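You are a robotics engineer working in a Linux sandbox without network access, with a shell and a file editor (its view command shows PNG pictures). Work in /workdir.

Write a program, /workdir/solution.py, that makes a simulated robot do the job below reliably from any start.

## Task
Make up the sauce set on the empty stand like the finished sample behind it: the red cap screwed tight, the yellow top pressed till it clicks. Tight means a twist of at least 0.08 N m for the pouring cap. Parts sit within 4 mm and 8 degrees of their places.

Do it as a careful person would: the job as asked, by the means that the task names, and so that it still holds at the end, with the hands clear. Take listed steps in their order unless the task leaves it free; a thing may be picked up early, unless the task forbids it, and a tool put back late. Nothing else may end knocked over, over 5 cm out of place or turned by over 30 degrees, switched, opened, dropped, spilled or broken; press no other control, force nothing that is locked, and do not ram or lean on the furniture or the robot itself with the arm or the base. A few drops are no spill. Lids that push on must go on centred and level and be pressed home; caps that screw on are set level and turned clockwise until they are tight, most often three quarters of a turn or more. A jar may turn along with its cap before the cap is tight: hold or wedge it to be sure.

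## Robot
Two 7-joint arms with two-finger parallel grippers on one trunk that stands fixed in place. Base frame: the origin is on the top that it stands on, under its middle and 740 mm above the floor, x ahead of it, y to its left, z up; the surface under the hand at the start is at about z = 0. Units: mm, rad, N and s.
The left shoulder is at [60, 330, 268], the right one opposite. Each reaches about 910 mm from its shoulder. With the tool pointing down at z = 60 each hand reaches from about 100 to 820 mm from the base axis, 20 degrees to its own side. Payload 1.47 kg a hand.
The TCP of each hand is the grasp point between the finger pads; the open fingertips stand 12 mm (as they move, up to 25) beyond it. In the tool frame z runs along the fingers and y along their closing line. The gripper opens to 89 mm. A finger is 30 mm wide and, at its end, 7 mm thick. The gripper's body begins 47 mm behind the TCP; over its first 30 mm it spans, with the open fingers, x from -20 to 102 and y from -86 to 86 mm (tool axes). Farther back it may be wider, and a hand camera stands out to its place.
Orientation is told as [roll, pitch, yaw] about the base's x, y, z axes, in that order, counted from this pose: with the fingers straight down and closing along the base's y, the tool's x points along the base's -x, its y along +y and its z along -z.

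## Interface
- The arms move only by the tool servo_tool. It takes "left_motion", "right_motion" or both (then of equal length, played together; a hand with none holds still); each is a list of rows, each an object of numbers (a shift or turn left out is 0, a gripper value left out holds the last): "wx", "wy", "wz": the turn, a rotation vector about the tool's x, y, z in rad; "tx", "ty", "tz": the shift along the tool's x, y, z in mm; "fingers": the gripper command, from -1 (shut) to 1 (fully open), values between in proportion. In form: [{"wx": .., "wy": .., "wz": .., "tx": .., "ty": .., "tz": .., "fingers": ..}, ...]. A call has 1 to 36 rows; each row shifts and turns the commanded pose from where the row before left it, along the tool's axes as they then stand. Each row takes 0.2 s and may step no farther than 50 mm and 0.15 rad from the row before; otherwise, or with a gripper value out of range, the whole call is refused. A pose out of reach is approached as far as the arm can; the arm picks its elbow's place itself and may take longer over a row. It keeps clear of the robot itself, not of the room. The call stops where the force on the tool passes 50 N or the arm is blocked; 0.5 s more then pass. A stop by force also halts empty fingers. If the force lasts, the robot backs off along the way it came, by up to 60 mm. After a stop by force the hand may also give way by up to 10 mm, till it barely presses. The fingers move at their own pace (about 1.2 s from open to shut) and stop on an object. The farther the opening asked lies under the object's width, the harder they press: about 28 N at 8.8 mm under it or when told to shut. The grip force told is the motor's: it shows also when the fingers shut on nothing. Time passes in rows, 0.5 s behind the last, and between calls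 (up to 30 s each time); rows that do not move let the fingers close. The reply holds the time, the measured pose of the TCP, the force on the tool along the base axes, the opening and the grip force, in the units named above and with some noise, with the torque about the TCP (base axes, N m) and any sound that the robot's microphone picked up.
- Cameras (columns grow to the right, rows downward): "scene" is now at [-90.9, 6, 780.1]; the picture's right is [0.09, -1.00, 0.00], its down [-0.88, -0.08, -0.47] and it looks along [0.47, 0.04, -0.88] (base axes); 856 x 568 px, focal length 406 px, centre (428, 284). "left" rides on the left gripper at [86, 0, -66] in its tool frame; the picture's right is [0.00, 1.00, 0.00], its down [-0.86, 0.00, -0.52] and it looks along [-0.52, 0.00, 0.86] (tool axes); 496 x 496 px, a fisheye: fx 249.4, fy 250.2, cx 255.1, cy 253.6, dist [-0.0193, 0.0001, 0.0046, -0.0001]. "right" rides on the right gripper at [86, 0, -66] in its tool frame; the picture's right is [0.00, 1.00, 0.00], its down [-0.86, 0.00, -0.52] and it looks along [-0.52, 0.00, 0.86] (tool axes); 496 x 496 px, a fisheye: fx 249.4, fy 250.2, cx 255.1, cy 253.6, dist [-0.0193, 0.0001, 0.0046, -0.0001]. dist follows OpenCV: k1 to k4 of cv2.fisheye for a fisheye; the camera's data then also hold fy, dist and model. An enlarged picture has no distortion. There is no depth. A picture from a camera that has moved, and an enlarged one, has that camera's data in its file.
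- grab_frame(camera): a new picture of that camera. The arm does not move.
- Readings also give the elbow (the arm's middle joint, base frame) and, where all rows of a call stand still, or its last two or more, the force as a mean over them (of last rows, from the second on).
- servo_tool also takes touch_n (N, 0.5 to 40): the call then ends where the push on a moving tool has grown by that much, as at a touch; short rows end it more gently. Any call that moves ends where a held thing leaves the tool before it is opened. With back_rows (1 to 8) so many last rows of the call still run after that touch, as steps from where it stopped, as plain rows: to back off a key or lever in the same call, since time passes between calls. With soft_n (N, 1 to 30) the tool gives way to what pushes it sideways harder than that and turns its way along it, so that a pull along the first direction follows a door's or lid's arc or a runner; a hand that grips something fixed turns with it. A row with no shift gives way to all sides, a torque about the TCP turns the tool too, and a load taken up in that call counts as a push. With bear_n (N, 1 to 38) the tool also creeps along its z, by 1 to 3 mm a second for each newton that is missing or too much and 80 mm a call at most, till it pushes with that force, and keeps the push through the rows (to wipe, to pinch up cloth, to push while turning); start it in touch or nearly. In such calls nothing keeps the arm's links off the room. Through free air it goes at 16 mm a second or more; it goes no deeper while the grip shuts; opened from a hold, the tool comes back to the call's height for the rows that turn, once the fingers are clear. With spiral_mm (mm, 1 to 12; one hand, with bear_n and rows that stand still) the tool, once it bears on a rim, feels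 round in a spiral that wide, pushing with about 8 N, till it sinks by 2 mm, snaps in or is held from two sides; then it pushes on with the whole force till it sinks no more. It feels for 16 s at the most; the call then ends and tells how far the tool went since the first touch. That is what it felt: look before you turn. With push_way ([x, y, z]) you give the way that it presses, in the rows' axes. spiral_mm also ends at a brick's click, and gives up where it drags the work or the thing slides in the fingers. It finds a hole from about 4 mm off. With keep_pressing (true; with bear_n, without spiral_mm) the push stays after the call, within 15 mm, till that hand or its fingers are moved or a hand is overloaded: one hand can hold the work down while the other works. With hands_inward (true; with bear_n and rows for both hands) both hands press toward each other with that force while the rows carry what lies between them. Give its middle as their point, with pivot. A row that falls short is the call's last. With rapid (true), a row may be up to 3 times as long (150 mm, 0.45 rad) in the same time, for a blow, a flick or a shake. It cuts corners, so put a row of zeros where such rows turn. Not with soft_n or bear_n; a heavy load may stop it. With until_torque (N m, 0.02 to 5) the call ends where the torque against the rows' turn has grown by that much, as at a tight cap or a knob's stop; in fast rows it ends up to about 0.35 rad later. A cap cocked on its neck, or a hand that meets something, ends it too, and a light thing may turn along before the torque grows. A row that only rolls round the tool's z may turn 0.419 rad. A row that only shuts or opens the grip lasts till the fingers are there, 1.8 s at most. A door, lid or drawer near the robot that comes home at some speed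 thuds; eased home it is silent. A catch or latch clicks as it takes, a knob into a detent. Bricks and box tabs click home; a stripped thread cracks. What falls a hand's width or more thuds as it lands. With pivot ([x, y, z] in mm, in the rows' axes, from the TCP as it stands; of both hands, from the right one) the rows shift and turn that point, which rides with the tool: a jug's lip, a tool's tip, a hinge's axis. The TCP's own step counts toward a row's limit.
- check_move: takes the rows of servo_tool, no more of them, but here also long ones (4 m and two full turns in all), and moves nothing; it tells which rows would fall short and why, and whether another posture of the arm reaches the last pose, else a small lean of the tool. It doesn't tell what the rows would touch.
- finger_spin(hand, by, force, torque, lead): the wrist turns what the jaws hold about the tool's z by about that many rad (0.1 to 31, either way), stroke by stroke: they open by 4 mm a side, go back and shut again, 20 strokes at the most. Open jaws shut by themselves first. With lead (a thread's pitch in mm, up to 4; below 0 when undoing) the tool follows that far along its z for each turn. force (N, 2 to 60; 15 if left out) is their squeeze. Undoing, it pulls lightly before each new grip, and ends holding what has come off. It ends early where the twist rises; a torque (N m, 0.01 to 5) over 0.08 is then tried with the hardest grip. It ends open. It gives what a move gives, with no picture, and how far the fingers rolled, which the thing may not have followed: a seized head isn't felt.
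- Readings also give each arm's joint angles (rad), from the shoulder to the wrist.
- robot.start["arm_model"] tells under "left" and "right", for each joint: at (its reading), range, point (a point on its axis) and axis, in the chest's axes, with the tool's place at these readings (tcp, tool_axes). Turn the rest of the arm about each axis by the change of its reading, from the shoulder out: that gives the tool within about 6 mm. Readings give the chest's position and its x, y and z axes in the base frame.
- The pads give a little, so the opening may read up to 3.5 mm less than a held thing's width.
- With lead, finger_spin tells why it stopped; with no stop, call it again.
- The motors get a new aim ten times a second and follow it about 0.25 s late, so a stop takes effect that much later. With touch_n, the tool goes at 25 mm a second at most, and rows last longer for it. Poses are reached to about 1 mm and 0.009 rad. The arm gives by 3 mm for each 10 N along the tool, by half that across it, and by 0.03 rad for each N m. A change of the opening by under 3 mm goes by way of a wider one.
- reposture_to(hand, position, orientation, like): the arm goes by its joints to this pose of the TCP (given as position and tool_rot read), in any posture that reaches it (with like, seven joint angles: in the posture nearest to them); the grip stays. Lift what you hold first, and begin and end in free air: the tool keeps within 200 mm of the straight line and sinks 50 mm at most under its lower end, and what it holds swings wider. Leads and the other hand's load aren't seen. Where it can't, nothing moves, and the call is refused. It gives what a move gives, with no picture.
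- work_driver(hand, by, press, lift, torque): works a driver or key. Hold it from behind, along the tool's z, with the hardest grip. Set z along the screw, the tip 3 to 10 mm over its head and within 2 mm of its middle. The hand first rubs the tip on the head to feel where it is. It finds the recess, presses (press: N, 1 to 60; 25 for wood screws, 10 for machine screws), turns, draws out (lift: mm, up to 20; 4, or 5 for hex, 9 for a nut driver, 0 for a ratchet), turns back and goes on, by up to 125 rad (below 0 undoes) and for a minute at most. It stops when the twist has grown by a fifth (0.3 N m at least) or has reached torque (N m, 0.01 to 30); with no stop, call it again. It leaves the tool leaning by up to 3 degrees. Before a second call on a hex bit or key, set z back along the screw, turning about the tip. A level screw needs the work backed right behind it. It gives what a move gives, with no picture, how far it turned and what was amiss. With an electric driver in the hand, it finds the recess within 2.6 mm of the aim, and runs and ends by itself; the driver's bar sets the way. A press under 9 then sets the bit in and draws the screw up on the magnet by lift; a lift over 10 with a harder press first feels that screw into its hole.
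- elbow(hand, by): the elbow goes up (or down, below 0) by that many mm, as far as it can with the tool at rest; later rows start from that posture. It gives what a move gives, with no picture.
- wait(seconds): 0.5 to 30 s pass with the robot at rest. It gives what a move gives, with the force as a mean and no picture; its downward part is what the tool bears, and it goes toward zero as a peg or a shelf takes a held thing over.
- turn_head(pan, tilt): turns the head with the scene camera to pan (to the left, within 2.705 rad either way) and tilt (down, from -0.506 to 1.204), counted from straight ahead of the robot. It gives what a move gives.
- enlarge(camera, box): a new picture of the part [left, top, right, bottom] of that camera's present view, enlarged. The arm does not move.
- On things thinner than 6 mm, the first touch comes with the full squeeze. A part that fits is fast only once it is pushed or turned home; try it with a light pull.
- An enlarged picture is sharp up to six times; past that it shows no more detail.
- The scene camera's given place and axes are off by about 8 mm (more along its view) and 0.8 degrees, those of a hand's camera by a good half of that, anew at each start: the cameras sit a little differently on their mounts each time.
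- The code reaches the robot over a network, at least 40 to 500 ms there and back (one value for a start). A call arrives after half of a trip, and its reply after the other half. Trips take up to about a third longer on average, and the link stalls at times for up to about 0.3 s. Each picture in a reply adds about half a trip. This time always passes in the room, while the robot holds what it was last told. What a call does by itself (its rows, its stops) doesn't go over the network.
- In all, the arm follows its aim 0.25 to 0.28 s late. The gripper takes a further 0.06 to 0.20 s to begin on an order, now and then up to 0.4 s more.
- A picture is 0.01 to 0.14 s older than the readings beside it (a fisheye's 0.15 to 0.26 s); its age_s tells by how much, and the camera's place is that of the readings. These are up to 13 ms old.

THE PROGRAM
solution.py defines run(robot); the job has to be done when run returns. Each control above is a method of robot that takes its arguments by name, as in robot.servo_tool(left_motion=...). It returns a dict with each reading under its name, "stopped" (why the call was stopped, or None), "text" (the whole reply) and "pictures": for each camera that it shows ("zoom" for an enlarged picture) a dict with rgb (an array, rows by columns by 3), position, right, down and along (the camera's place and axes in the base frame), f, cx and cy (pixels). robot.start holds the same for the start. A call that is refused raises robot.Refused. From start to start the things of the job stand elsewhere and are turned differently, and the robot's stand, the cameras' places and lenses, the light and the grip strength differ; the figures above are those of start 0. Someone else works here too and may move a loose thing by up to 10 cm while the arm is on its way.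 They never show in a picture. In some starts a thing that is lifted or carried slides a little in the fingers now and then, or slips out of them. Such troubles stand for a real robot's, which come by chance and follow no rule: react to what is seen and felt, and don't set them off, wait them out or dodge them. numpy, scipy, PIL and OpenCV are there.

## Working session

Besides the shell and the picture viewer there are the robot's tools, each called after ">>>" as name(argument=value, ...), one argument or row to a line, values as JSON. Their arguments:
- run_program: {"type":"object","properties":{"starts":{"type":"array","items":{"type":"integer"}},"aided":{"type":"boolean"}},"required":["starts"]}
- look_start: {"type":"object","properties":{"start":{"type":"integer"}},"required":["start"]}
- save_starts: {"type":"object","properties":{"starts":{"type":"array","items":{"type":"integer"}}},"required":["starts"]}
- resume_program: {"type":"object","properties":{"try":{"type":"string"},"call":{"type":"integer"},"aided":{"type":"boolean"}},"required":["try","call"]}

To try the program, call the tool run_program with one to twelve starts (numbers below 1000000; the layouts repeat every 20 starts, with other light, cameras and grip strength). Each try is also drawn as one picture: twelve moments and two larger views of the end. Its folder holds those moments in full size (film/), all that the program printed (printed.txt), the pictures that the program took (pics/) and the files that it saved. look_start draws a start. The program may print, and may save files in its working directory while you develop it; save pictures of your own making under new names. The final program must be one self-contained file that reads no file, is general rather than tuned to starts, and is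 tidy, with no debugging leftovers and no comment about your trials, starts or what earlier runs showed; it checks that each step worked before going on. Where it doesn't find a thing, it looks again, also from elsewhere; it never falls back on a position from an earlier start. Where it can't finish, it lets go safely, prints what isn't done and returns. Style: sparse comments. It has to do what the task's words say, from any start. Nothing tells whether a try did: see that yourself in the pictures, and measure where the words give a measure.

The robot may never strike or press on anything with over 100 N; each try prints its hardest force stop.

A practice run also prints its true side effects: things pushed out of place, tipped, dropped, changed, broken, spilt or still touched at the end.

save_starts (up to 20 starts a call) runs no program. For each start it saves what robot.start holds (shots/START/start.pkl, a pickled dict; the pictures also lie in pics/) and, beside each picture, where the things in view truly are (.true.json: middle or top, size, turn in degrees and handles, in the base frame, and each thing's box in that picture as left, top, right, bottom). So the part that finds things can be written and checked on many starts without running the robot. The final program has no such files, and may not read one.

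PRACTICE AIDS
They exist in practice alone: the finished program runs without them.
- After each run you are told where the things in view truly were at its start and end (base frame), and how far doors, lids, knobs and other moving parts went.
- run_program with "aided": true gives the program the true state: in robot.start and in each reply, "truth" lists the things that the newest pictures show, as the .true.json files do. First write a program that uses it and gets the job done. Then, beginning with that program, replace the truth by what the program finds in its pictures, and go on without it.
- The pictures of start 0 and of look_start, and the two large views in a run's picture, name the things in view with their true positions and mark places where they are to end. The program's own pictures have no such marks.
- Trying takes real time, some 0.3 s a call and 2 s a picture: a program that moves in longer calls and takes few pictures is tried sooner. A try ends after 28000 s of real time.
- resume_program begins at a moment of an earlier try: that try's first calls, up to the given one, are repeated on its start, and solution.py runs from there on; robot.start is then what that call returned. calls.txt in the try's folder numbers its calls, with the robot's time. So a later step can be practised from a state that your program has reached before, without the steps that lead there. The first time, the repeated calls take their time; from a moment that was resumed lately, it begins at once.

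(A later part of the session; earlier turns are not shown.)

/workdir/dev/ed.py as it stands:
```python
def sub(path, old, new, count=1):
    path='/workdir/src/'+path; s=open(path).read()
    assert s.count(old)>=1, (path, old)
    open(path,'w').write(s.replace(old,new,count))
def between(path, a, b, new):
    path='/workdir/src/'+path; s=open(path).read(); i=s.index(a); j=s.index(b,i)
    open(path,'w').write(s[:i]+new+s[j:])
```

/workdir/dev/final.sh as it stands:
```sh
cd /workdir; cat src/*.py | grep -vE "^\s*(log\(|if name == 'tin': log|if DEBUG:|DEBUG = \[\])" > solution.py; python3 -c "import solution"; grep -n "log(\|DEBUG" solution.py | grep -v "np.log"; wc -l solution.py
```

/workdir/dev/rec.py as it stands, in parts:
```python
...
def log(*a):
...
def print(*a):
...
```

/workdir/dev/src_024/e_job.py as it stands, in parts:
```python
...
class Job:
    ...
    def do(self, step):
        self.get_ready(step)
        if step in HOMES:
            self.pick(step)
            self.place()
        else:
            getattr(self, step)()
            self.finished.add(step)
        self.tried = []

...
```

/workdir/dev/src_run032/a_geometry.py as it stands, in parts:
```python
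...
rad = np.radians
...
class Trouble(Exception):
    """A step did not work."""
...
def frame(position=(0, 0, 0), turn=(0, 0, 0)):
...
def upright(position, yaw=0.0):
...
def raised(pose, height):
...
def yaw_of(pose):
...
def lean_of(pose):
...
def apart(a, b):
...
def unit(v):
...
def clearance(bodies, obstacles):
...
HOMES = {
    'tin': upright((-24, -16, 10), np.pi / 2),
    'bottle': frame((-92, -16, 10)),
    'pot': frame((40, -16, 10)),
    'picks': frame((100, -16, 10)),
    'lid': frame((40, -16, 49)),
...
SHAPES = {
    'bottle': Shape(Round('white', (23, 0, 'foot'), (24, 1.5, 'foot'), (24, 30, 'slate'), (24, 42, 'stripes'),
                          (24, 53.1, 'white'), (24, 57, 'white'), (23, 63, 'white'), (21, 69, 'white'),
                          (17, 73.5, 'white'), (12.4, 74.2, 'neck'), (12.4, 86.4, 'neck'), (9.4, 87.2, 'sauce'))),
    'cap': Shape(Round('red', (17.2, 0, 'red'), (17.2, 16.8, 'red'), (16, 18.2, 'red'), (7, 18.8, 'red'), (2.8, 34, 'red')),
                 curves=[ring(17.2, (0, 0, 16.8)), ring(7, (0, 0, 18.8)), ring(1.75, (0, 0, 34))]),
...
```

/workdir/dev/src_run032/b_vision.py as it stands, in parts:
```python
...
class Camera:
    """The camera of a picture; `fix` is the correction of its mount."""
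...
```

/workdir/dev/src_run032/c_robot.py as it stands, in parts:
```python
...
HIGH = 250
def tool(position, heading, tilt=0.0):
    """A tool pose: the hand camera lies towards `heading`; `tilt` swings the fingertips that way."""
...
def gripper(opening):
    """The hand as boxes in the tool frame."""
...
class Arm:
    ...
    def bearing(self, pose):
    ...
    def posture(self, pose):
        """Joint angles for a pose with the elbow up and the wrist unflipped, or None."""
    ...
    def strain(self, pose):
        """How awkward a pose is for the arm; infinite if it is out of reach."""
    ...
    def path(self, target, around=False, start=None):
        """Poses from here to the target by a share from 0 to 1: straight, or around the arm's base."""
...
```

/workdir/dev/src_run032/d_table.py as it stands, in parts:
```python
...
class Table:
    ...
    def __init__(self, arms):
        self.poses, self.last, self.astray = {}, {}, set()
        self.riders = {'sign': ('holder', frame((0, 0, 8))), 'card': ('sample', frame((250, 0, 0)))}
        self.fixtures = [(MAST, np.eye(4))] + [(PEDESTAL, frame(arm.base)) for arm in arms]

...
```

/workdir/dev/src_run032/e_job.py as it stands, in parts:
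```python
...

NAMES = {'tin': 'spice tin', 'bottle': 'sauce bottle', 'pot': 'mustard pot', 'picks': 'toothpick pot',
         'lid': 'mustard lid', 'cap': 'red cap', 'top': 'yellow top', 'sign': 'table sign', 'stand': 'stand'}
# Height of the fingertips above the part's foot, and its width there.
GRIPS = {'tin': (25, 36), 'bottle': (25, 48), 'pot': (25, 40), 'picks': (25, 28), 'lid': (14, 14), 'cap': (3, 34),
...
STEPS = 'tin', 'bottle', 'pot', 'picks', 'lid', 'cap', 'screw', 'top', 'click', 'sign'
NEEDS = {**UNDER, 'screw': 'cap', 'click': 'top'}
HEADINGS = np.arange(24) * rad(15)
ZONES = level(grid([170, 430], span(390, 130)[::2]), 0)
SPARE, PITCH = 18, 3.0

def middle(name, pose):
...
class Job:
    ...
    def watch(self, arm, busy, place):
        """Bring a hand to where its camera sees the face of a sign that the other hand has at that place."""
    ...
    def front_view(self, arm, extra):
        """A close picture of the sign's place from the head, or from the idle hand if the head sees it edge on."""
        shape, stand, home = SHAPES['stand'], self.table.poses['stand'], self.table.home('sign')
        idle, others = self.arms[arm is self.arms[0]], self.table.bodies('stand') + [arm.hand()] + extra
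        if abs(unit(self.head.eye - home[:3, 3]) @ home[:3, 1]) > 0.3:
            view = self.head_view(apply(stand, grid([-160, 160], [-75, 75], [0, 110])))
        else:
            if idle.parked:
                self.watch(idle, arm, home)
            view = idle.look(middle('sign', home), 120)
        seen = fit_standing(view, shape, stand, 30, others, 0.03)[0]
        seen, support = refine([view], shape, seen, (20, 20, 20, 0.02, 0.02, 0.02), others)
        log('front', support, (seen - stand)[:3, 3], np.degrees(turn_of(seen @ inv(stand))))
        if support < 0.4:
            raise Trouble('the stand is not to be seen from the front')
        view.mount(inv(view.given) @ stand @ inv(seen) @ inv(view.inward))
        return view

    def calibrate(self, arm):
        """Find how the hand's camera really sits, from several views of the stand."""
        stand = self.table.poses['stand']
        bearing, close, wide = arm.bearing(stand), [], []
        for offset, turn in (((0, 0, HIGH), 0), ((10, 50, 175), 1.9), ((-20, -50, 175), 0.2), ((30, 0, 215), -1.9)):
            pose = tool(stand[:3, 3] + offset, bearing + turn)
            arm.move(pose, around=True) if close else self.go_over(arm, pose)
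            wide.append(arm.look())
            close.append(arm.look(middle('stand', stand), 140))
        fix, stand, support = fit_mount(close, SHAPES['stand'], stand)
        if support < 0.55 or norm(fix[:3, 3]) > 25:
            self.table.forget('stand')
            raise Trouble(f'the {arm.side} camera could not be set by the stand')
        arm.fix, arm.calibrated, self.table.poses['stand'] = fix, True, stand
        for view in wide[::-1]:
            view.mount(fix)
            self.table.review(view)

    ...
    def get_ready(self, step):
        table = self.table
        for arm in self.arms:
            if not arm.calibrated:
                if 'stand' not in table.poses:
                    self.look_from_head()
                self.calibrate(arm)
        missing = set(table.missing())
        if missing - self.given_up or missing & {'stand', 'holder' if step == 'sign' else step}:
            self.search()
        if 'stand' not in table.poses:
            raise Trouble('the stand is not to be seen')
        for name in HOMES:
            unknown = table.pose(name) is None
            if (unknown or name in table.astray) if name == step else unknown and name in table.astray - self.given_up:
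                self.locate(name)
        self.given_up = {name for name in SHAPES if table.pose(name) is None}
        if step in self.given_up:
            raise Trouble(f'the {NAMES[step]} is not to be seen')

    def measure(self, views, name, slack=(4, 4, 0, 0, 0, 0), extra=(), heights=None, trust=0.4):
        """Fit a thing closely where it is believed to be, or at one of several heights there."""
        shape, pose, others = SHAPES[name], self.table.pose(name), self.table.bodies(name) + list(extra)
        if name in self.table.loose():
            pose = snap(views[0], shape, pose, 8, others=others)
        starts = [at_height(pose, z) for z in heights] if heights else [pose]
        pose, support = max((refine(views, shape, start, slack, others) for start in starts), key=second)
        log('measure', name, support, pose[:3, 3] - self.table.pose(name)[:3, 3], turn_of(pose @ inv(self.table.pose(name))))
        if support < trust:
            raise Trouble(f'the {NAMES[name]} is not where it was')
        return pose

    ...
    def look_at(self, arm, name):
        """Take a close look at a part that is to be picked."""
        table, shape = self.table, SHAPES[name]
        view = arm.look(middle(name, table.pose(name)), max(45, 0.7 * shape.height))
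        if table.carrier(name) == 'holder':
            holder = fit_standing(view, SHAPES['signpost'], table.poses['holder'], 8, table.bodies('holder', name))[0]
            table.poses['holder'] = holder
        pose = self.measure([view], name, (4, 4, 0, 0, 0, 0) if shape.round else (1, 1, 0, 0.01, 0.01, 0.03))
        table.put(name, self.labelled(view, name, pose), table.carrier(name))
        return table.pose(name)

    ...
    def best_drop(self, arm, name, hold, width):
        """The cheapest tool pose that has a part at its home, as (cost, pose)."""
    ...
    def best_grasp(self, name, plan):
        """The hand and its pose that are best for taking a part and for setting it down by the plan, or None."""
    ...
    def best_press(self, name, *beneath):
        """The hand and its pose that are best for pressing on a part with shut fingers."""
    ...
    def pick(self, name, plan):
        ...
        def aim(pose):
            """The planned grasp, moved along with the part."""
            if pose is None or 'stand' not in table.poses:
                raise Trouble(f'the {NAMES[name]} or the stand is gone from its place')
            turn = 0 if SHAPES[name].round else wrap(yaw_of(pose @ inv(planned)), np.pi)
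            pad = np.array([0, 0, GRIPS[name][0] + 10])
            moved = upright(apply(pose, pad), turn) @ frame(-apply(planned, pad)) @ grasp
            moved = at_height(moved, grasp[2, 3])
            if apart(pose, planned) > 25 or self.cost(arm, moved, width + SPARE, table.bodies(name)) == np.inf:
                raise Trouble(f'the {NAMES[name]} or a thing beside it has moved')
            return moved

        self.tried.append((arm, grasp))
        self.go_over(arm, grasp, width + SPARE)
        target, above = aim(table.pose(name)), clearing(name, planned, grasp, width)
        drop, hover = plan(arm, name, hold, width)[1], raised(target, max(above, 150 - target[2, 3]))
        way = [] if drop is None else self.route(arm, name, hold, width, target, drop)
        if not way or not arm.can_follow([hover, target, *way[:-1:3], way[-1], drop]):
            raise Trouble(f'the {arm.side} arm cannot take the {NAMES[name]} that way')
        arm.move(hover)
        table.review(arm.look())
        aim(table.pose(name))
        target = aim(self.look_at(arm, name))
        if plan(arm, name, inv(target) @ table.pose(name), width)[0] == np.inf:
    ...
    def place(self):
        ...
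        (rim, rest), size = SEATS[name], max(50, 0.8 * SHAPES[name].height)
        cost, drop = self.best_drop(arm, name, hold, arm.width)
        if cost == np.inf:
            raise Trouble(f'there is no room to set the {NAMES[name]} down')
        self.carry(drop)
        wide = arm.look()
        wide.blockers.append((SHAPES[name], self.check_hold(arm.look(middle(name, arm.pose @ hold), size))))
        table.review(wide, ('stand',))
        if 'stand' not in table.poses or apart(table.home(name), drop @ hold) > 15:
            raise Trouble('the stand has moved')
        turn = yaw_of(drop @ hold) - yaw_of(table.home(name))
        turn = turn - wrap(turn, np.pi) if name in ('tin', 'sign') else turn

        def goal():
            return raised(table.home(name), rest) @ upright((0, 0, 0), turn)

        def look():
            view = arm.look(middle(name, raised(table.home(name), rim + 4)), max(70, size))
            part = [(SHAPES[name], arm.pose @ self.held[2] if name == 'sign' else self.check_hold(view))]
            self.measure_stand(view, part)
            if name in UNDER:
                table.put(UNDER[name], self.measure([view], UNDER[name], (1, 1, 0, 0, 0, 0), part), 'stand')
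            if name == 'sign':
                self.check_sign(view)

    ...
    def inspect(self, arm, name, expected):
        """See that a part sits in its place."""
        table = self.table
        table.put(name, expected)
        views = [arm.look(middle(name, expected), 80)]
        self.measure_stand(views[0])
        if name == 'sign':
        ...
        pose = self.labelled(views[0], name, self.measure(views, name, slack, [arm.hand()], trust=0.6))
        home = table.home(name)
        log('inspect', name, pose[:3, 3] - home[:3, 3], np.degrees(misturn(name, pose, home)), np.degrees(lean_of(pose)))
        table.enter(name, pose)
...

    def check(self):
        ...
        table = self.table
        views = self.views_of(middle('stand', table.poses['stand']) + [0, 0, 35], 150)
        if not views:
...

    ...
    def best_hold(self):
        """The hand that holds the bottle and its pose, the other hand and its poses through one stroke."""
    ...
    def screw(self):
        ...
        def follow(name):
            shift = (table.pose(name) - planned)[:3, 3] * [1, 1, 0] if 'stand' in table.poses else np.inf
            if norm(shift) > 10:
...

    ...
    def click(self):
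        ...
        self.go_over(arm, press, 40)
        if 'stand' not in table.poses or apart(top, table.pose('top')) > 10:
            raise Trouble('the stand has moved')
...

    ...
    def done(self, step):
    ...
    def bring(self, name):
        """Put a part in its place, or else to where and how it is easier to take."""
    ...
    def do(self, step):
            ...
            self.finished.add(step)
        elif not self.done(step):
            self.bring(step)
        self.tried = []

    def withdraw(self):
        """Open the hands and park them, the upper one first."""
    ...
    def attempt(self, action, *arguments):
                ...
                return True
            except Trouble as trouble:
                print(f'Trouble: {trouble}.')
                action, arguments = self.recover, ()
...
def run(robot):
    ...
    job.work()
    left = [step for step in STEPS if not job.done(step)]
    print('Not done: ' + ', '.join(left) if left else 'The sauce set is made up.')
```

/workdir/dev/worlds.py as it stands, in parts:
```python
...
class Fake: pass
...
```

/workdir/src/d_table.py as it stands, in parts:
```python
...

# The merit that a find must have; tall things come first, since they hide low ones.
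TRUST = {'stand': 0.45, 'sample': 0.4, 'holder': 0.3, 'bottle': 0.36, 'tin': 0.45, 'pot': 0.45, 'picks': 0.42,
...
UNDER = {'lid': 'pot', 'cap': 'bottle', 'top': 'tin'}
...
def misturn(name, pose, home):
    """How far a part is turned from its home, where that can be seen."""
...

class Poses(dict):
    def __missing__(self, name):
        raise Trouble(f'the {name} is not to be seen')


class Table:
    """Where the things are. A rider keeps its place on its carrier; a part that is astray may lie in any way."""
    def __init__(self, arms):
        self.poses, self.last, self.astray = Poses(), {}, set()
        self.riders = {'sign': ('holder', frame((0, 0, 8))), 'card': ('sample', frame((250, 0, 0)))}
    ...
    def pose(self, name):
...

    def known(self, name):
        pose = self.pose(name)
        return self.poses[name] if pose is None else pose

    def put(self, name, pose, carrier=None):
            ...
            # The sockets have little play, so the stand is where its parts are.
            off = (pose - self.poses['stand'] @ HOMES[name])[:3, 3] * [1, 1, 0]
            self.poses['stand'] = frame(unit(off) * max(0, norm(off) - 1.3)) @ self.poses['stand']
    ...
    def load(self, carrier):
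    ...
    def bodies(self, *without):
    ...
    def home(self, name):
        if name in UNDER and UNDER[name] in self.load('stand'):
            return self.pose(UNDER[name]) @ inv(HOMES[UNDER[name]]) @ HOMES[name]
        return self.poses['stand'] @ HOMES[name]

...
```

```bash
cd /workdir && cat dev/rec.py; cat runs/032_start106/printed.txt | tail -30; cat runs/032_start106/log.txt | grep -E "measure (tin|pot|bottle)" | cut -c1-120
```

```text
import pickle, time as _time
np.set_printoptions(precision=2, suppress=True, linewidth=250, legacy='1.25')
REC = [None]
def log(*a):
    r = REC[0]
    with open('log.txt', 'a') as f: _print('%6.1f #%d' % (r.now['time'], r.n) if r else '', *[round(float(x), 2) if isinstance(x, (float, np.floating)) else x for x in a], file=f)
import builtins
_print = builtins.print
def print(*a):
    log('>>>', *a); _print(*[str(x)[:110] for x in a])
class Rec:
    """dev only: logs pictures and truth"""
    def __init__(s,robot):
        s.r=robot; s.start=robot.start; s.Refused=robot.Refused; s.shots=[]; s.T={}; s.tag=''; s.now=robot.start; s.n=0; s.job=None; s.upd(robot.start); REC[0]=s
    def upd(s,r):
        if 'left_position' in r: s.now=r
        for t in r.get('truth',[]):
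            o=s.T.get(t['name'])
            if o and not(s.job and s.job.held and t['name']==TN[s.job.held[1]]) and (norm(np.subtract(o['centre'],t['centre']))>2.5 or abs(o['tilt']-t['tilt'])>2):
                log('   TRUTH',t['name'],o['centre'],'->',t['centre'],'yaw',t['yaw'],'tilt',t['tilt'])
            s.T[t['name']]=t
        if s.job and s.job.held:
            arm,name,hold=s.job.held
            if not r.get('pictures'): log('   HELD',name,arm.pose[:3,3].round(),arm.opening,arm.reading('grip_force'),arm.reading('contact_force'))
            for t in r.get('truth',[]) if r.get('pictures') else []:
                if t['name']==TN[name]:
                    p=arm.pose@hold; log('   TRUTH held',name,'err',np.array(t['centre'])-middle(name,p),'tilt',t['tilt'],'vs',np.degrees(lean_of(p)),'yaw',t['yaw'],'vs',np.degrees(yaw_of(p)))
    def __getattr__(s,name):
        def f(**kw):
            r=getattr(s.r,name)(**kw); s.n+=1; s.upd(r)
            odd={k:v for k,v in r.items() if k=='heard' or 'reach' in k or 'short' in k or (k=='stopped' and v and 'as was asked' not in v)}
            if odd and 'every row is in reach' not in odd and 'torque grew' not in str(odd): log('   REPLY',name,str(odd)[:420])
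            if name in('grab_frame','enlarge'):
                pic=r['pictures']['zoom' if name=='enlarge' else kw['camera']]; j=s.job
                s.shots.append(dict(pic,rgb=cv2.imencode('.jpg',pic['rgb'],[cv2.IMWRITE_JPEG_QUALITY,96,cv2.IMWRITE_JPEG_SAMPLING_FACTOR,cv2.IMWRITE_JPEG_SAMPLING_FACTOR_444])[1],hand=kw['camera'],n=s.n,tag=s.tag,box=kw.get('box'),truth=dict(s.T),now={k:v for k,v in s.now.items() if k not in('pictures','text','truth','arm_model')},
                    fix={a.side:a.fix for a in j.arms},poses={n:j.table.pose(n) for n in SHAPES if j.table.pose(n) is not None},held=j.held and j.held[1:]))
            return r
        return f
    def save(s): pickle.dump(s.shots,open('shots.pkl','wb'))
TN={'bottle':'sauce bottle','cap':'pouring cap','tin':'spice tin','top':'shaker top','pot':'mustard pot','lid':'mustard pot lid','picks':'toothpick pot','sign':'table number sign','holder':'sign holder','stand':'sauce stand'}
_init=Job.__init__
def _new(self,robot): _init(self,robot); robot.job=self
Job.__init__=_new
_run=run
def run(robot):
    robot=Rec(robot)
    try: _run(robot)
    finally:
        robot.save(); log('cpu',_time.process_time())
        if robot.T:
            st=robot.T['sauce stand']; st=upright((*st['centre'][:2],0),rad(st['yaw']))
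            for n,h in HOMES.items():
                t=robot.T.get(TN[n])
                if t: log('FINAL',n,np.array(t['centre'])-middle(n,st@h),'turn',np.degrees(misturn(n,upright((0,0,0),rad(t['yaw'])),st@h)),'tilt',t['tilt'])
Trouble: stopped in row 9 (left hand): the held thing left the tool; the commanded pose is now the measured on
Trouble: the spice tin is not where it was.
The sauce set is made up.
 104.3 #43 measure tin 0.81 [ 0.4  -0.23  0.  ] [0. 0. 0.]
 108.4 #45 measure tin 0.78 [-0.58  0.29  0.  ] [0. 0. 0.]
 113.5 #48 measure tin 0.72 [0.04 0.04 0.  ] [0. 0. 0.]
 116.0 #50 measure tin 0.69 [-0.73 -0.19  0.  ] [0. 0. 0.]
 208.1 #97 measure tin 0.85 [ 0.42 -0.25  0.  ] [ 0.  0. -0.]
 212.3 #99 measure tin 0.04 [-6.26  7.49  0.  ] [ 0.  0. -0.]
 233.2 #113 measure tin 0.79 [ 0.12 -0.3   0.  ] [0. 0. 0.]
 237.3 #115 measure tin 0.82 [-0.17  0.07  0.  ] [0. 0. 0.]
 242.3 #118 measure tin 0.68 [0.06 0.11 0.  ] [0. 0. 0.]
 246.0 #121 measure tin 0.71 [-0.14  0.51  0.  ] [0. 0. 0.]
 271.1 #133 measure tin 0.75 [-0.34 -1.82  0.27] [0. 0. 0.]
 292.3 #146 measure bottle 0.76 [0.05 0.2  0.  ] [0. 0. 0.]
 295.8 #148 measure bottle 0.76 [0.02 0.17 0.  ] [0. 0. 0.]
 301.0 #150 measure bottle 0.74 [-0.03 -0.01  0.  ] [0. 0. 0.]
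 303.4 #152 measure bottle 0.74 [-0.12 -0.1   0.  ] [0. 0. 0.]
 331.2 #165 measure bottle 0.88 [-0.13  0.21 -0.75] [ 0.  0. -0.]
 345.0 #174 measure pot 0.75 [ 0.08 -0.06  0.  ] [0. 0. 0.]
 349.8 #176 measure pot 0.8 [-0.02  0.23  0.  ] [0. 0. 0.]
 354.2 #179 measure pot 0.75 [ 0.26 -0.1   0.  ] [0. 0. 0.]
 356.6 #181 measure pot 0.71 [-0.   0.2  0. ] [0. 0. 0.]
 384.6 #195 measure pot 0.75 [ 0.45 -0.71  0.39] [0. 0. 0.]
 482.3 #255 measure pot 0.65 [ 0.17 -0.52  0.  ] [0. 0. 0.]
 537.9 #288 measure bottle 0.79 [-0.17 -0.33  0.  ] [0. 0. 0.]
 559.1 #301 measure bottle 0.74 [-0.69  1.16  0.  ] [0. 0. 0.]
 743.9 #391 measure tin 0.57 [-0.18  0.43  0.  ] [0. 0. 0.]
```

```bash
cd /workdir && python3 - <<'E'
import sys; sys.path.insert(0,'dev')
from ed import *
sub('d_table.py', '''class Poses(dict):
    def __missing__(self, name):
        raise Trouble(f'the {name} is not to be seen')


''', '')
sub('d_table.py', "Poses(), {}, set()", "{}, {}, set()")
sub('d_table.py', '''        pose = self.pose(name)
        return self.poses[name] if pose is None else pose
''', '''        if self.pose(name) is None:
            raise Trouble(f'the {NAMES[name]} is not to be seen')
        return self.pose(name)
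''')
sub('d_table.py', "off = (pose - self.poses['stand'] @ HOMES[name])", "off = (pose - self.known('stand') @ HOMES[name])")
sub('d_table.py', "return self.poses['stand'] @ HOMES[name]", "return self.known('stand') @ HOMES[name]")
sub('d_table.py', "return self.pose(UNDER[name]) @ inv", "return self.known(UNDER[name]) @ inv")
sub('d_table.py', '''# The merit that a find''', '''NAMES = {'tin': 'spice tin', 'bottle': 'sauce bottle', 'pot': 'mustard pot', 'picks': 'toothpick pot',
         'lid': 'mustard lid', 'cap': 'red cap', 'top': 'yellow top', 'sign': 'table sign', 'stand': 'stand'}
# The merit that a find''')
between('e_job.py', "NAMES = {'tin'", "# Height of the fingertips", "")
sub('e_job.py', "NEEDS = {**UNDER, 'screw': 'cap', 'click': 'top'}\n", "NEEDS = {**UNDER, 'screw': 'cap', 'click': 'top'}\nTASKS = {**{name: f'placing the {NAMES[name]}' for name in HOMES},\n         'screw': 'screwing the red cap tight', 'click': 'pressing the yellow top home'}\n")
sub('e_job.py', "left = [step for step in STEPS if not job.done(step)]", "left = [TASKS[step] for step in STEPS if not job.done(step)]")
sub('e_job.py', "print('Not done: ' + ', '.join(left) if left else 'The sauce set is made up.')", "print(f'Not done: {\", \".join(left)}.' if left else 'The sauce set is made up.')")
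sub('e_job.py', "SHAPES['stand'], self.table.poses['stand'], self.table.home('sign')", "SHAPES['stand'], self.table.known('stand'), self.table.home('sign')")
sub('e_job.py', "        stand = self.table.poses['stand']\n", "        stand = self.table.known('stand')\n")
sub('e_job.py', """        if 'stand' not in table.poses:
            raise Trouble('the stand is not to be seen')
        for name in HOMES:""", """        table.known('stand')
        for name in HOMES:""")
sub('e_job.py', """        if step in self.given_up:
            raise Trouble(f'the {NAMES[step]} is not to be seen')
""", """        if step in HOMES:
            table.known(step)
""")
sub('e_job.py', "shape, pose, others = SHAPES[name], self.table.pose(name), self.table.bodies(name) + list(extra)", "shape, pose, others = SHAPES[name], self.table.known(name), self.table.bodies(name) + list(extra)")
sub('e_job.py', "view = arm.look(middle(name, table.pose(name)), max(45", "view = arm.look(middle(name, table.known(name)), max(45")
sub('e_job.py', '''            if pose is None or 'stand' not in table.poses:
                raise Trouble(f'the {NAMES[name]} or the stand is gone from its place')
''', '')
sub('e_job.py', "target, above = aim(table.pose(name))", "target, above = aim(table.known(name))")
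sub('e_job.py', "        aim(table.pose(name))\n", "        aim(table.known(name))\n")
sub('e_job.py', "if 'stand' not in table.poses or apart(table.home(name), drop @ hold) > 15:", "if apart(table.home(name), drop @ hold) > 15:")
sub('e_job.py', "table.put(UNDER[name], self.measure([view], UNDER[name], (1, 1, 0, 0, 0, 0), part), 'stand')", "under = self.measure([view], UNDER[name], (1, 1, 0, 0, 0, 0), part, trust=0.3)\n                table.put(UNDER[name], under, 'stand')")
sub('e_job.py', "        home = table.home(name)\n        log('inspect', name, pose[:3, 3] - home[:3, 3], np.degrees(misturn(name, pose, home)), np.degrees(lean_of(pose)))", "        log('inspect', name, pose[:3, 3] - table.home(name)[:3, 3], np.degrees(misturn(name, pose, table.home(name))), np.degrees(lean_of(pose)))")
sub('e_job.py', "middle('stand', table.poses['stand']) + [0, 0, 35]", "middle('stand', table.known('stand')) + [0, 0, 35]")
sub('e_job.py', "shift = (table.pose(name) - planned)[:3, 3] * [1, 1, 0] if 'stand' in table.poses else np.inf", "shift = (table.known(name) - planned)[:3, 3] * [1, 1, 0]")
sub('e_job.py', "if 'stand' not in table.poses or apart(top, table.pose('top')) > 10:", "if apart(top, table.known('top')) > 10:")
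sub('e_job.py', "except Trouble as trouble:\n                print(", "except Exception as trouble:\n                print(")
E
grep -n "given_up\|poses\['stand'\]" src/*.py; sed -n '/def get_ready/,/def measure(/p' src/e_job.py
```

```text
src/d_table.py:43:            self.poses['stand'] = frame(unit(off) * max(0, norm(off) - 1.3)) @ self.poses['stand']
src/e_job.py:55:        self.finished, self.given_up, self.tried = set(), set(), []
src/e_job.py:127:        arm.fix, arm.calibrated, self.table.poses['stand'] = fix, True, stand
src/e_job.py:180:        if missing - self.given_up or missing & {'stand', 'holder' if step == 'sign' else step}:
src/e_job.py:185:            if (unknown or name in table.astray) if name == step else unknown and name in table.astray - self.given_up:
src/e_job.py:187:        self.given_up = {name for name in SHAPES if table.pose(name) is None}
src/e_job.py:204:        self.table.poses['stand'] = self.measure([view], 'stand', (2, 2, 0, 0, 0, 0.01), extra)
src/e_job.py:522:        table.poses['stand'] = self.measure(views, 'stand', (2, 2, 0, 0, 0, 0.01))
src/e_job.py:711:                if step in self.given_up:
    def get_ready(self, step):
        table = self.table
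        for arm in self.arms:
            if not arm.calibrated:
                if 'stand' not in table.poses:
                    self.look_from_head()
                self.calibrate(arm)
        missing = set(table.missing())
        if missing - self.given_up or missing & {'stand', 'holder' if step == 'sign' else step}:
            self.search()
        table.known('stand')
        for name in HOMES:
            unknown = table.pose(name) is None
            if (unknown or name in table.astray) if name == step else unknown and name in table.astray - self.given_up:
                self.locate(name)
        self.given_up = {name for name in SHAPES if table.pose(name) is None}
        if step in HOMES:
            table.known(step)

    def measure(self, views, name, slack=(4, 4, 0, 0, 0, 0), extra=(), heights=None, trust=0.4):
```

```bash
cd /workdir && sed -i 's/\.known(/.require(/g; s/def known(/def require(/' src/*.py && python3 - <<'E'
import sys; sys.path.insert(0,'dev')
from ed import *
sub('e_job.py', """        elif not self.done(step):
            self.bring(step)
""", """        elif not self.done(step):
            self.finished -= {later for later in NEEDS if NEEDS[later] == step}
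            self.rig.sounds = ''
            self.bring(step)
""")
E
sh dev/build.sh; cat dev/worlds.py; cat layouts.txt | head -50; nproc; ls dev
```

```text
from util import *
import os
class Fake: pass
def job_for(layout, upto=0):
    W=pickle.load(open('/workdir/dev/worlds.pkl','rb'))[layout]; r=Fake(); r.start=pickle.load(open('/workdir/shots/%d/start.pkl'%layout,'rb')); j=Job(r)
    for n,p in W.items():
        if n not in('sign','card'): j.table.poses[n]=p
    for st in STEPS[:upto]:
        if st in HOMES: j.table.put(st,j.table.home(st),'stand')
    return j
if __name__=='__main__':
    from t10 import world,F
    out={}
    for run in F:
        S=pickle.load(open(glob.glob(f'/workdir/runs/{run}*/shots.pkl')[0],'rb')); out[int(run.split('start')[1])%20]=world(S[-1]['truth'])
    pickle.dump(out,open('dev/worlds.pkl','wb')); print(sorted(out))
--- 0 [372.6, 274.7, 353.2] [383.3, -79.6, 320.4] [0.087, 1.08] [-90.9   6.  780.1] 405.7 [0.1, -0.0, 267.9]
    mustard pot [434.0, -171.0, 23.0] [40.0, 40.0, 46.0] -32.0 0 [0.0, 46.0] {}
    mustard pot lid [476.0, 98.0, 14.0] [41.0, 41.0, 27.0] -76.0 0 [0.0, 27.0] {}
    pouring cap [213.0, 164.0, 17.0] [34.0, 34.0, 34.0] -40.0 0 [0.0, 34.0] {}
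    sample card [580.0, -180.0, 35.0] [160.0, 50.0, 70.0] -90.0 0 [0.0, 70.0] {}
    sample mustard pot [564.0, 30.0, 33.0] [40.0, 40.0, 46.0] -90.0 0 [10.0, 56.0] {}
    sample mustard pot lid [564.0, 30.0, 63.0] [41.0, 41.0, 27.0] -90.0 0 [49.0, 76.0] {}
    sample pouring cap [564.0, 162.0, 101.0] [34.0, 34.0, 34.0] -90.0 0 [84.0, 118.0] {}
    sample shaker top [564.0, 94.0, 69.0] [37.0, 37.0, 14.0] 0.0 0 [62.0, 76.0] {}
    sample toothpick pot [564.0, -30.0, 43.0] [28.0, 28.0, 65.0] -90.0 0 [10.0, 75.0] {}
    sauce bottle [260.0, -216.0, 44.0] [48.0, 48.0, 87.0] 34.0 0 [0.0, 87.0] {}
    sauce stand [340.0, 87.0, 15.0] [256.0, 100.0, 30.0] -84.0 0 [0.0, 30.0] {}
    shaker top [178.0, -215.0, 7.0] [37.0, 37.0, 14.0] 169.0 0 [0.0, 14.0] {}
    sign holder [261.0, 344.0, 12.0] [70.0, 60.0, 24.0] -68.0 0 [0.0, 24.0] {}
    spice tin [353.0, 323.0, 31.0] [36.0, 36.0, 61.0] 80.0 0 [0.0, 61.0] {}
    table number sign [261.0, 344.0, 66.0] [46.0, 6.0, 116.0] -68.0 0 [8.0, 124.0] {}
    toothpick pot [469.0, 266.0, 33.0] [28.0, 28.0, 65.0] -18.0 0 [0.0, 65.0] {}
--- 1 [376.1, 269.6, 296.2] [450.9, -103.9, 266.5] [0.017, 1.072] [-90.    1.2 780.8] 333.5 [0.0, 0.1, 268.1]
    mustard pot [196.0, -164.0, 23.0] [40.0, 40.0, 46.0] 95.0 0 [0.0, 46.0] {}
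    mustard pot lid [430.0, 27.0, 14.0] [41.0, 41.0, 27.0] -66.0 0 [0.0, 27.0] {}
    pouring cap [279.0, 250.0, 17.0] [34.0, 34.0, 34.0] -61.0 0 [0.0, 34.0] {}
    sample mustard pot [564.0, -20.0, 33.0] [40.0, 40.0, 46.0] -90.0 0 [10.0, 56.0] {}
    sample mustard pot lid [564.0, -20.0, 63.0] [41.0, 41.0, 27.0] -90.0 0 [49.0, 76.0] {}
    sample pouring cap [564.0, 112.0, 101.0] [34.0, 34.0, 34.0] -90.0 0 [84.0, 118.0] {}
    sample shaker top [564.0, 44.0, 69.0] [37.0, 37.0, 14.0] 0.0 0 [62.0, 76.0] {}
    sample spice tin [564.0, 44.0, 41.0] [36.0, 36.0, 61.0] 0.0 0 [10.0, 71.0] {}
    sample table number sign [614.0, 20.0, 68.0] [46.0, 6.0, 116.0] -90.0 0 [10.0, 126.0] {}
    sample toothpick pot [564.0, -80.0, 43.0] [28.0, 28.0, 65.0] -90.0 0 [10.0, 75.0] {}
    sauce bottle [408.0, -193.0, 44.0] [48.0, 48.0, 87.0] -84.0 0 [0.0, 87.0] {}
    sauce stand [289.0, 34.0, 15.0] [256.0, 100.0, 30.0] -104.0 0 [0.0, 30.0] {}
    shaker top [292.0, -254.0, 7.0] [37.0, 37.0, 14.0] 59.0 0 [0.0, 14.0] {}
    spice tin [430.0, 351.0, 31.0] [36.0, 36.0, 61.0] 158.0 0 [0.0, 61.0] {}
    table number sign [271.0, 356.0, 66.0] [46.0, 6.0, 116.0] -87.0 0 [8.0, 124.0] {}
    toothpick pot [457.0, 149.0, 33.0] [28.0, 28.0, 65.0] -32.0 0 [0.0, 65.0] {}
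--- 2 [460.1, 50.7, 246.3] [354.5, -297.6, 330.0] [-0.143, 1.107] [-93.4  -9.6 778.3] 341.7 [0.0, 0.0, 268.0]
    mustard pot [151.0, -128.0, 23.0] [40.0, 40.0, 46.0] 119.0 0 [0.0, 46.0] {}
    mustard pot lid [329.0, -247.0, 14.0] [41.0, 41.0, 27.0] -160.0 0 [0.0, 27.0] {}
    pouring cap [192.0, 195.0, 17.0] [34.0, 34.0, 34.0] -161.0 0 [0.0, 34.0] {}
    sample mustard pot [564.0, -70.0, 33.0] [40.0, 40.0, 46.0] -90.0 0 [10.0, 56.0] {}
    sample mustard pot lid [564.0, -70.0, 63.0] [41.0, 41.0, 27.0] -90.0 0 [49.0, 76.0] {}
    sample pouring cap [564.0, 62.0, 101.0] [34.0, 34.0, 34.0] -90.0 0 [84.0, 118.0] {}
    sample sauce bottle [564.0, 62.0, 54.0] [48.0, 48.0, 87.0] -90.0 0 [10.0, 97.0] {}
    sample shaker top [564.0, -6.0, 69.0] [37.0, 37.0, 14.0] 0.0 0 [62.0, 76.0] {}
    sample spice tin [564.0, -6.0, 41.0] [36.0, 36.0, 61.0] 0.0 0 [10.0, 71.0] {}
    sample table number sign [614.0, -30.0, 68.0] [46.0, 6.0, 116.0] -90.0 0 [10.0, 126.0] {}
    sauce bottle [202.0, -413.0, 44.0] [48.0, 48.0, 87.0] 149.0 0 [0.0, 87.0] {}
    sauce stand [295.0, -21.0, 15.0] [256.0, 100.0, 30.0] -93.0 0 [0.0, 30.0] {}
    shaker top [201.0, -257.0, 7.0] [37.0, 37.0, 14.0] -92.0 0 [0.0, 14.0] {}
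    spice tin [422.0, 93.0, 31.0] [36.0, 36.0, 61.0] -5.0 0 [0.0, 61.0] {}
    table number sign [293.0, 282.0, 66.0] [46.0, 6.0, 116.0] -93.0 0 [8.0, 124.0] {}
2
acc.pkl
all0.png
all1.png
build.sh
c1.py
c2.py
c3.py
cal0.pkl
d1.py
det.pkl
e1.py
e2.py
e3.py
e3lib.py
e4.py
e5.py
e6.py
e7.py
e8.py
e9.py
ed.py
final.sh
fit0.py
fix0.pkl
fix1.pkl
fix_016.pkl
fixes.pkl
g1.py
g2.py
hl.py
kin.py
lib0.py
m.png
m2.png
mont.py
p1.txt
p2.txt
p_drop.py
p_slip.py
par.sh
rec.py
resume.py
sl.sh
slip.sh
src_020
src_024
src_run032
sum.sh
t1.py
t10.py
t11.py
t12.py
t13.py
t14.py
t15.py
t16.py
t17.py
t18.py
t19.py
t2.py
t20.py
t21.py
t22.py
t23.py
t24.py
t25.py
t26.py
t27.py
t28.py
t29.py
t3.py
t30.py
t31.py
t32.py
t33.py
t34.py
t35.py
t36.py
t37.py
t38.py
t39.py
t4.py
t40.py
t41.py
t5.py
t6.py
t7.py
t8.py
t9.py
util.py
v1.py
worlds.pkl
worlds.py
x8.py
```

```bash
cd /workdir && python3 - <<'E'
import json,glob,collections
rel=collections.defaultdict(set)
for f in sorted(glob.glob('shots/*/pics/*.true.json')):
    T={t['name']:t for t in json.load(open(f))['things']}
    ref=T.get('sample pouring cap')
    for n,t in T.items():
        if n.startswith('sample') and ref:
            rel[n].add((round(t['centre'][0]-ref['centre'][0]),round(t['centre'][1]-ref['centre'][1]),t['centre'][2],t['yaw']))
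for n,v in rel.items(): print(n,sorted(v))
E
```

```text
sample mustard pot lid [(0, -132, 63.0, -90.0)]
sample toothpick pot [(0, -192, 43.0, -90.0)]
sample pouring cap [(0, 0, 101.0, -90.0)]
sample shaker top [(0, -68, 69.0, 0.0)]
sample mustard pot [(0, -132, 33.0, -90.0)]
sample card [(16, -342, 35.0, -90.0)]
sample table number sign [(50, -92, 68.0, -90.0)]
sample spice tin [(0, -68, 41.0, 0.0)]
sample sauce bottle [(0, 0, 54.0, -90.0)]
sample sauce stand [(16, -92, 15.0, -90.0)]
```

```bash
cd /workdir && export OMP_NUM_THREADS=1 OPENBLAS_NUM_THREADS=1 && cat > dev/r0.py <<'E'
from worlds import *
W=pickle.load(open('/workdir/dev/worlds.pkl','rb'))
print(sorted(W))
for n in W[0]:
    P=np.array([W[k][n][:2,3] for k in W if n in W[k]]); Y=np.degrees([yaw_of(W[k][n]) for k in W if n in W[k]])
    print(n,len(P),P.min(0),P.max(0),Y.min().round(),Y.max().round())
for k in sorted(W):
    w=W[k]; ns=[n for n in w if n not in ('sign',)]
    gaps=sorted((round(clearance([(SHAPES[a],w[a])],[(SHAPES[b],w[b])])),a,b) for i,a in enumerate(ns) for b in ns[i+1:] if {a,b}!={'sample','card'})
    base=min((round(norm(w[n][:2,3]-[60,330*s])),n) for n in ns for s in (1,-1))
    mast=min((round(norm(w[n][:2,3])),n) for n in ns)
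    print(k,w['stand'][:2,3],round(np.degrees(yaw_of(w['stand']))),w['holder'][:2,3],round(np.degrees(yaw_of(w['holder']))),w['sample'][1,3],gaps[:2],base,mast)
E
python3 dev/r0.py; cat dev/util.py | head -20
```

```text
[0, 1, 2, 3, 4, 5, 6, 7, 8, 9, 10, 11, 12, 13, 14, 15, 16, 17, 18, 19]
bottle 20 [  72. -413.] [482.  56.] -164.0 162.0
cap 20 [90. 25.] [376. 287.] -161.0 142.0
tin 20 [105. -93.] [467. 351.] -176.0 174.0
top 20 [ 178. -404.] [ 424. -123.] -158.0 175.0
pot 20 [ 107. -283.] [483. 146.] -170.0 165.0
lid 20 [ 132. -247.] [517. 425.] -175.0 148.0
picks 20 [  88. -400.] [477. 266.] -168.0 176.0
sign 20 [157. 117.] [400. 415.] -127.0 -53.0
holder 20 [157. 117.] [400. 415.] -127.0 -53.0
stand 20 [262. -91.] [354.  87.] -104.0 171.0
sample 20 [530. -80.] [580.  70.] -90.0 -90.0
card 20 [ 530. -330.] [ 580. -180.] -90.0 -90.0
0 [340.  87.] -84 [261. 344.] -68 70.0 [(30, 'tin', 'holder'), (34, 'lid', 'sample')] (165, 'top') (269, 'cap')
1 [289.  34.] -104 [271. 356.] -87 20.0 [(40, 'bottle', 'cap'), (40, 'bottle', 'card')] (213, 'holder') (256, 'pot')
2 [295. -21.] -93 [293. 282.] -93 -30.0 [(39, 'picks', 'stand'), (40, 'bottle', 'cap')] (159, 'top') (198, 'pot')
3 [301. -46.] -90 [271. 279.] -93 -30.0 [(20, 'picks', 'stand'), (28, 'cap', 'stand')] (138, 'bottle') (148, 'tin')
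4 [279. -58.] -87 [228. 290.] -118 -30.0 [(28, 'cap', 'picks'), (37, 'cap', 'stand')] (173, 'holder') (135, 'lid')
5 [300. -70.] 171 [290. 209.] -77 -30.0 [(40, 'bottle', 'cap'), (40, 'bottle', 'card')] (123, 'bottle') (93, 'cap')
6 [283. -21.] -93 [394. 194.] -114 -30.0 [(38, 'cap', 'holder'), (40, 'bottle', 'cap')] (128, 'tin') (189, 'lid')
7 [311.  -2.] -90 [247. 233.] -86 -30.0 [(38, 'lid', 'stand'), (39, 'pot', 'stand')] (211, 'holder') (133, 'bottle')
8 [262.  43.] -86 [157. 405.] -53 70.0 [(21, 'bottle', 'stand'), (32, 'pot', 'stand')] (123, 'holder') (211, 'pot')
9 [298. -18.] -85 [384. 262.] -92 -30.0 [(34, 'bottle', 'sample'), (37, 'lid', 'holder')] (143, 'picks') (286, 'cap')
10 [318.  39.] -101 [317. 308.] -124 20.0 [(30, 'top', 'picks'), (37, 'cap', 'lid')] (128, 'pot') (177, 'bottle')
11 [302. -30.] -91 [388. 232.] -71 -30.0 [(23, 'picks', 'stand'), (24, 'top', 'stand')] (178, 'pot') (130, 'bottle')
12 [354. -31.] -83 [300. 280.] -121 -30.0 [(40, 'bottle', 'cap'), (40, 'bottle', 'card')] (142, 'lid') (131, 'tin')
13 [300. -30.] -90 [290. 272.] -89 -30.0 [(38, 'pot', 'stand'), (40, 'bottle', 'cap')] (186, 'top') (177, 'cap')
14 [289.  65.] -91 [351. 367.] -127 70.0 [(39, 'picks', 'sample'), (40, 'bottle', 'cap')] (148, 'tin') (175, 'lid')
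15 [308. -91.] -91 [400. 117.] -65 -80.0 [(22, 'top', 'stand'), (26, 'lid', 'stand')] (202, 'top') (188, 'cap')
16 [286.  48.] -100 [299. 383.] -92 70.0 [(26, 'bottle', 'sample'), (36, 'top', 'stand')] (236, 'cap') (92, 'picks')
17 [292.  40.] -87 [334. 415.] -79 70.0 [(27, 'pot', 'sample'), (39, 'picks', 'stand')] (146, 'tin') (185, 'bottle')
18 [267. -12.] -91 [287. 346.] -76 20.0 [(37, 'pot', 'stand'), (40, 'bottle', 'cap')] (172, 'cap') (96, 'picks')
19 [279. -71.] -89 [307. 257.] -93 -30.0 [(27, 'top', 'stand'), (31, 'cap', 'lid')] (165, 'top') (179, 'tin')
import sys,pickle,glob,json,time; sys.path.insert(0,'/workdir/dev')
from mont import mont
for f in sorted(glob.glob('/workdir/src/*.py')): exec(compile(open(f).read(),f,'exec'))
np.set_printoptions(precision=2,suppress=True,linewidth=200,legacy="1.25")
def log(*a): print(*[round(float(x),2) if isinstance(x,(float,np.floating)) else (tuple(round(float(y),2) if isinstance(y,(float,np.floating)) else y for y in x) if isinstance(x,tuple) else x) for x in a])
TN={'bottle':'sauce bottle','cap':'pouring cap','tin':'spice tin','top':'shaker top','pot':'mustard pot','lid':'mustard pot lid','picks':'toothpick pot','sign':'table number sign','holder':'sign holder','stand':'sauce stand'}
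NT={v:k for k,v in TN.items()}
def tpose(t): return upright((*t['centre'][:2],t['foot_top_z'][0]),rad(t['yaw']))
def draw(v,items,size=400,crop=True):
    px=np.vstack([v.project(apply(p,s.points)) for s,p,*_ in items]); c=(px.min(0)+px.max(0))/2; h=(px.max(0)-px.min(0)).max()*0.62
    if not crop: c=np.array(v.rgb.shape[1::-1])/2; h=c.max()
    k=size/2/h; M=np.array([[k,0,size/2-k*c[0]],[0,k,size/2-k*c[1]]]); im=cv2.warpAffine(v.picture['rgb'][:,:,::-1],M,(size,size),flags=cv2.INTER_CUBIC)
    for s,p,*o in items:
        cu=v.visible(s,p,*o)
        for q in (v.project(apply(p,cu[:,:3]))-c)*k+size/2: cv2.circle(im,(int(q[0]*16),int(q[1]*16)),14,(0,255,0),-1,cv2.LINE_AA,4)
    return im
def label(im,t,y=14): cv2.putText(im,t,(3,y),0,.45,(0,0,0),3); cv2.putText(im,t,(3,y),0,.45,(255,255,255),1); return im
def load(run):
    S=pickle.load(open(glob.glob(f'/workdir/runs/{run}*/shots.pkl')[0],'rb'))
    for p in S: p['rgb']=cv2.imdecode(p['rgb'],cv2.IMREAD_UNCHANGED)
```

```bash
cd /workdir && export OMP_NUM_THREADS=1 OPENBLAS_NUM_THREADS=1 && cat > dev/r1.py <<'E'
from worlds import *
import util
util.log=lambda *a:None
R={'bottle':((70,-415),(485,60)),'cap':((90,20),(400,300)),'tin':((100,-100),(470,355)),'top':((170,-410),(430,-110)),'pot':((100,-290),(485,150)),'lid':((130,-250),(520,430)),'picks':((85,-400),(480,270))}
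def world(seed):
    g=np.random.default_rng(seed)
    while True:
        sy=g.uniform(-95,90); w={}
        yaw=rad(-90+g.uniform(-15,15)) if g.random()<0.7 else g.uniform(-np.pi,np.pi)
        w['stand']=upright((g.uniform(260,355),sy,0),yaw)
        w['sample']=upright((g.choice([530,580,580]),np.clip(round((sy+30)/50)*50-30,-80,70),0),-np.pi/2)
        w['holder']=upright((g.uniform(155,400),sy+g.uniform(200,380),0),rad(-90+g.uniform(-38,38)))
        B=lambda:[(SHAPES[n],p) for n,p in w.items()]+[(SHAPES['card'],w['sample']@frame((250,0,0)))]
        if w['holder'][1,3]>420 or norm(w['holder'][:2,3]-[60,330])<122 or clearance([(SHAPES['stand'],w['stand'])],B()[1:])<25: continue
        break
    for n,(lo,hi) in R.items():
        while True:
            p=upright((*g.uniform(lo,hi),0),g.uniform(-np.pi,np.pi))
            if norm(p[:2,3])>92 and min(norm(p[:2,3]-[60,330*s]) for s in (1,-1))>122 and clearance([(SHAPES[n],p)],B())>20: w[n]=p; break
    return w
def job_of(w):
    r=Fake(); r.start=pickle.load(open('/workdir/shots/0/start.pkl','rb')); j=Job(r); j.table.poses.update(w); j.head=Camera(r.start['pictures']['scene']); return j
if __name__=='__main__':
  for seed in range(int(sys.argv[1]),int(sys.argv[2])):
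    w=world(seed); j=job_of(w); bad=[]; t0=time.process_time(); st=w['stand']
    for arm in j.arms:
        b=arm.bearing(st)
        for offset, turn in (((0, 0, HIGH), 0), ((10, 50, 175), 1.9), ((-20, -50, 175), 0.2), ((30, 0, 215), -1.9)):
            p=tool(st[:3,3]+offset,b+turn)
            if arm.strain(p)==np.inf: bad.append(('cal',arm.side,turn,arm.posture(p) is None))
    for s in STEPS:
        try:
            if s in HOMES:
                c=j.best_grasp(s,j.best_drop)
                if c is None: bad.append((s,'no grasp', j.best_grasp(s,j.best_rest) is not None))
                elif s=='sign':
                    home=j.table.home('sign'); arm,g=c
                    if abs(unit(j.head.eye-home[:3,3])@home[:3,1])<=0.3:
                        drop=j.best_drop(arm,s,inv(g)@j.table.pose(s),6)[1]; idle=j.arms[arm is j.arms[0]]
                        arm.hand=lambda:(gripper(6),raised(drop,30)); arm.reading=lambda n:arm.posture(raised(drop,30)); idle.jump=lambda *a:None
                        j.watch(idle,arm,home)
                j.table.put(s,j.table.home(s),'stand')
            elif s=='screw': j.best_hold()
            else: j.best_press('top','tin'); j.tried=[]
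        except Trouble as t: bad.append((s,str(t)))
    print(seed,st[:2,3].round(),round(np.degrees(yaw_of(st))),'%.0fs'%(time.process_time()-t0),bad or '',flush=True)
E
(timeout 560 python3 dev/r1.py 0 40 > dev/p1.txt 2>&1 &  timeout 560 python3 dev/r1.py 40 80 > dev/p2.txt 2>&1; wait); cat dev/p1.txt dev/p2.txt | awk '{n++} /\(/ {print} END {print n}'; tail -3 dev/p1.txt
```

```text
80
37 [327.  35.] -103 11s 
38 [267. -14.] -101 12s 
39 [289.  -2.] -101 9s 
```

```bash
cd /workdir && sh dev/final.sh; python3 -m pyflakes solution.py 2>&1 | head; awk 'length>120 {print FILENAME": "FNR": "length}' solution.py; python3 - <<'E'
import ast,re
src=open('/workdir/solution.py').read(); tree=ast.parse(src)
# unused locals, names and methods
for f in ast.walk(tree):
    if isinstance(f,ast.FunctionDef):
        st={n.id for n in ast.walk(f) if isinstance(n,ast.Name) and isinstance(n.ctx,ast.Store)}|{a.arg for a in f.args.args}
        ld={n.id for n in ast.walk(f) if isinstance(n,ast.Name) and isinstance(n.ctx,ast.Load)}
        u=st-ld-{'_','self'}
        if u: print('unused',f.name,u)
        if len(re.findall(r'\b'+f.name+r'\b',src))<2 and not f.name.startswith('__'): print('never called',f.name)
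for n in tree.body:
    if isinstance(n,ast.Assign):
        for t in ast.walk(n.targets[0]):
            if isinstance(t,ast.Name) and len(re.findall(r'\b'+t.id+r'\b',src))<2: print('unused global',t.id)
for a in set(re.findall(r'self\.(\w+)',src)):
    if len(re.findall(r'\.'+a+r'\b',src))<2 and 'def '+a not in src: print('attr',a)
print([l for l in src.splitlines() if '#' in l])
E
grep -n "truth\|open(" solution.py
```

```text
1761 solution.py
python3.13: No module named pyflakes
solution.py: 258: 122
solution.py: 287: 124
solution.py: 638: 123
solution.py: 915: 123
solution.py: 1022: 122
solution.py: 1096: 121
solution.py: 1144: 121
solution.py: 1351: 121
solution.py: 1432: 126
solution.py: 1434: 123
unused outline {'eye'}
unused lower {'name'}
['# ---------------------------------------------------------------- geometry', '# ---------------------------------------------------------------- the things', "# Mean and spread of (log brightness, log red/green, log blue/green) against the table's colour.", '# What a part mostly looks like, whichever way it lies.', '# Where each part belongs on the stand.', '# ---------------------------------------------------------------- vision', "# The ink of the two lines on the tin's label by their height, every three degrees; the back is the same.", '# ---------------------------------------------------------------- the robot', '# ---------------------------------------------------------------- what is on the table', '# The merit that a find must have; tall things come first, since they hide low ones.', "# Heights above its home at which a part's foot meets the rim, and at which it comes to rest.", '            # The sockets have little play, so the stand is where its parts are.', '# ----------------------------------------------------------------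 the job', "# Height of the fingertips above the part's foot, and its width there.", '    # -- looking', '    # -- planning', '    # -- picking and placing', '    # -- the cap and the top', '    # -- the whole']
```

```bash
cd /workdir && for n in 258 287 638 915 1022 1096 1144 1351 1432 1434; do sed -n "${n}p" solution.py; done
```

```text
TINTS = {'tin': ('green',), 'bottle': ('white', 'blue', 'slate'), 'pot': ('blue', 'slate'), 'picks': ('ochre', 'mustard'),
    'cap': Shape(Round('red', (17.2, 0, 'red'), (17.2, 16.8, 'red'), (16, 18.2, 'red'), (7, 18.8, 'red'), (2.8, 34, 'red')),
        sights = [(curve, view.edges(guess, curve, softness ** 0.5)) for view, guess, curve in zip(views, guesses, curves)]
                ways = [at_height(pose, height)] * (height < HIGH) + [self.over(pose, height, room) for room in (200, 330)]
        return [(SHAPES[name], self.pose(name)) for name in SHAPES if name not in without and self.pose(name) is not None]
    poses = [tool(apply(pose, shape.middle * (1 if shape.round else 1.3)), heading, tilt) @ back for heading in headings]
        poses = [tool(apply(at_height(place, HIGH), 200 * np.array([np.sin(a), np.cos(a), 0])), yaw_of(place) - a + flip)
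        needs = [headroom(arm.front(pose, width) + [(shape, raised(pose @ hold, -z)) for z in (0, min(sag, 30))], things)
        fits = [fit(was, (0.3, 0.7, 0.3, 0, 0, 0), 0), fit(snap(view, shape, was, 3, step=1), (0.5, 0.5, 0.3, 0, 0, 0), 0.02)]
            fits.append(fit(snap(view, shape, raised(was, -slide), 4, (0,), others, between, 1), (1, 1, 1, 0, 0, 0), 0.03))
```

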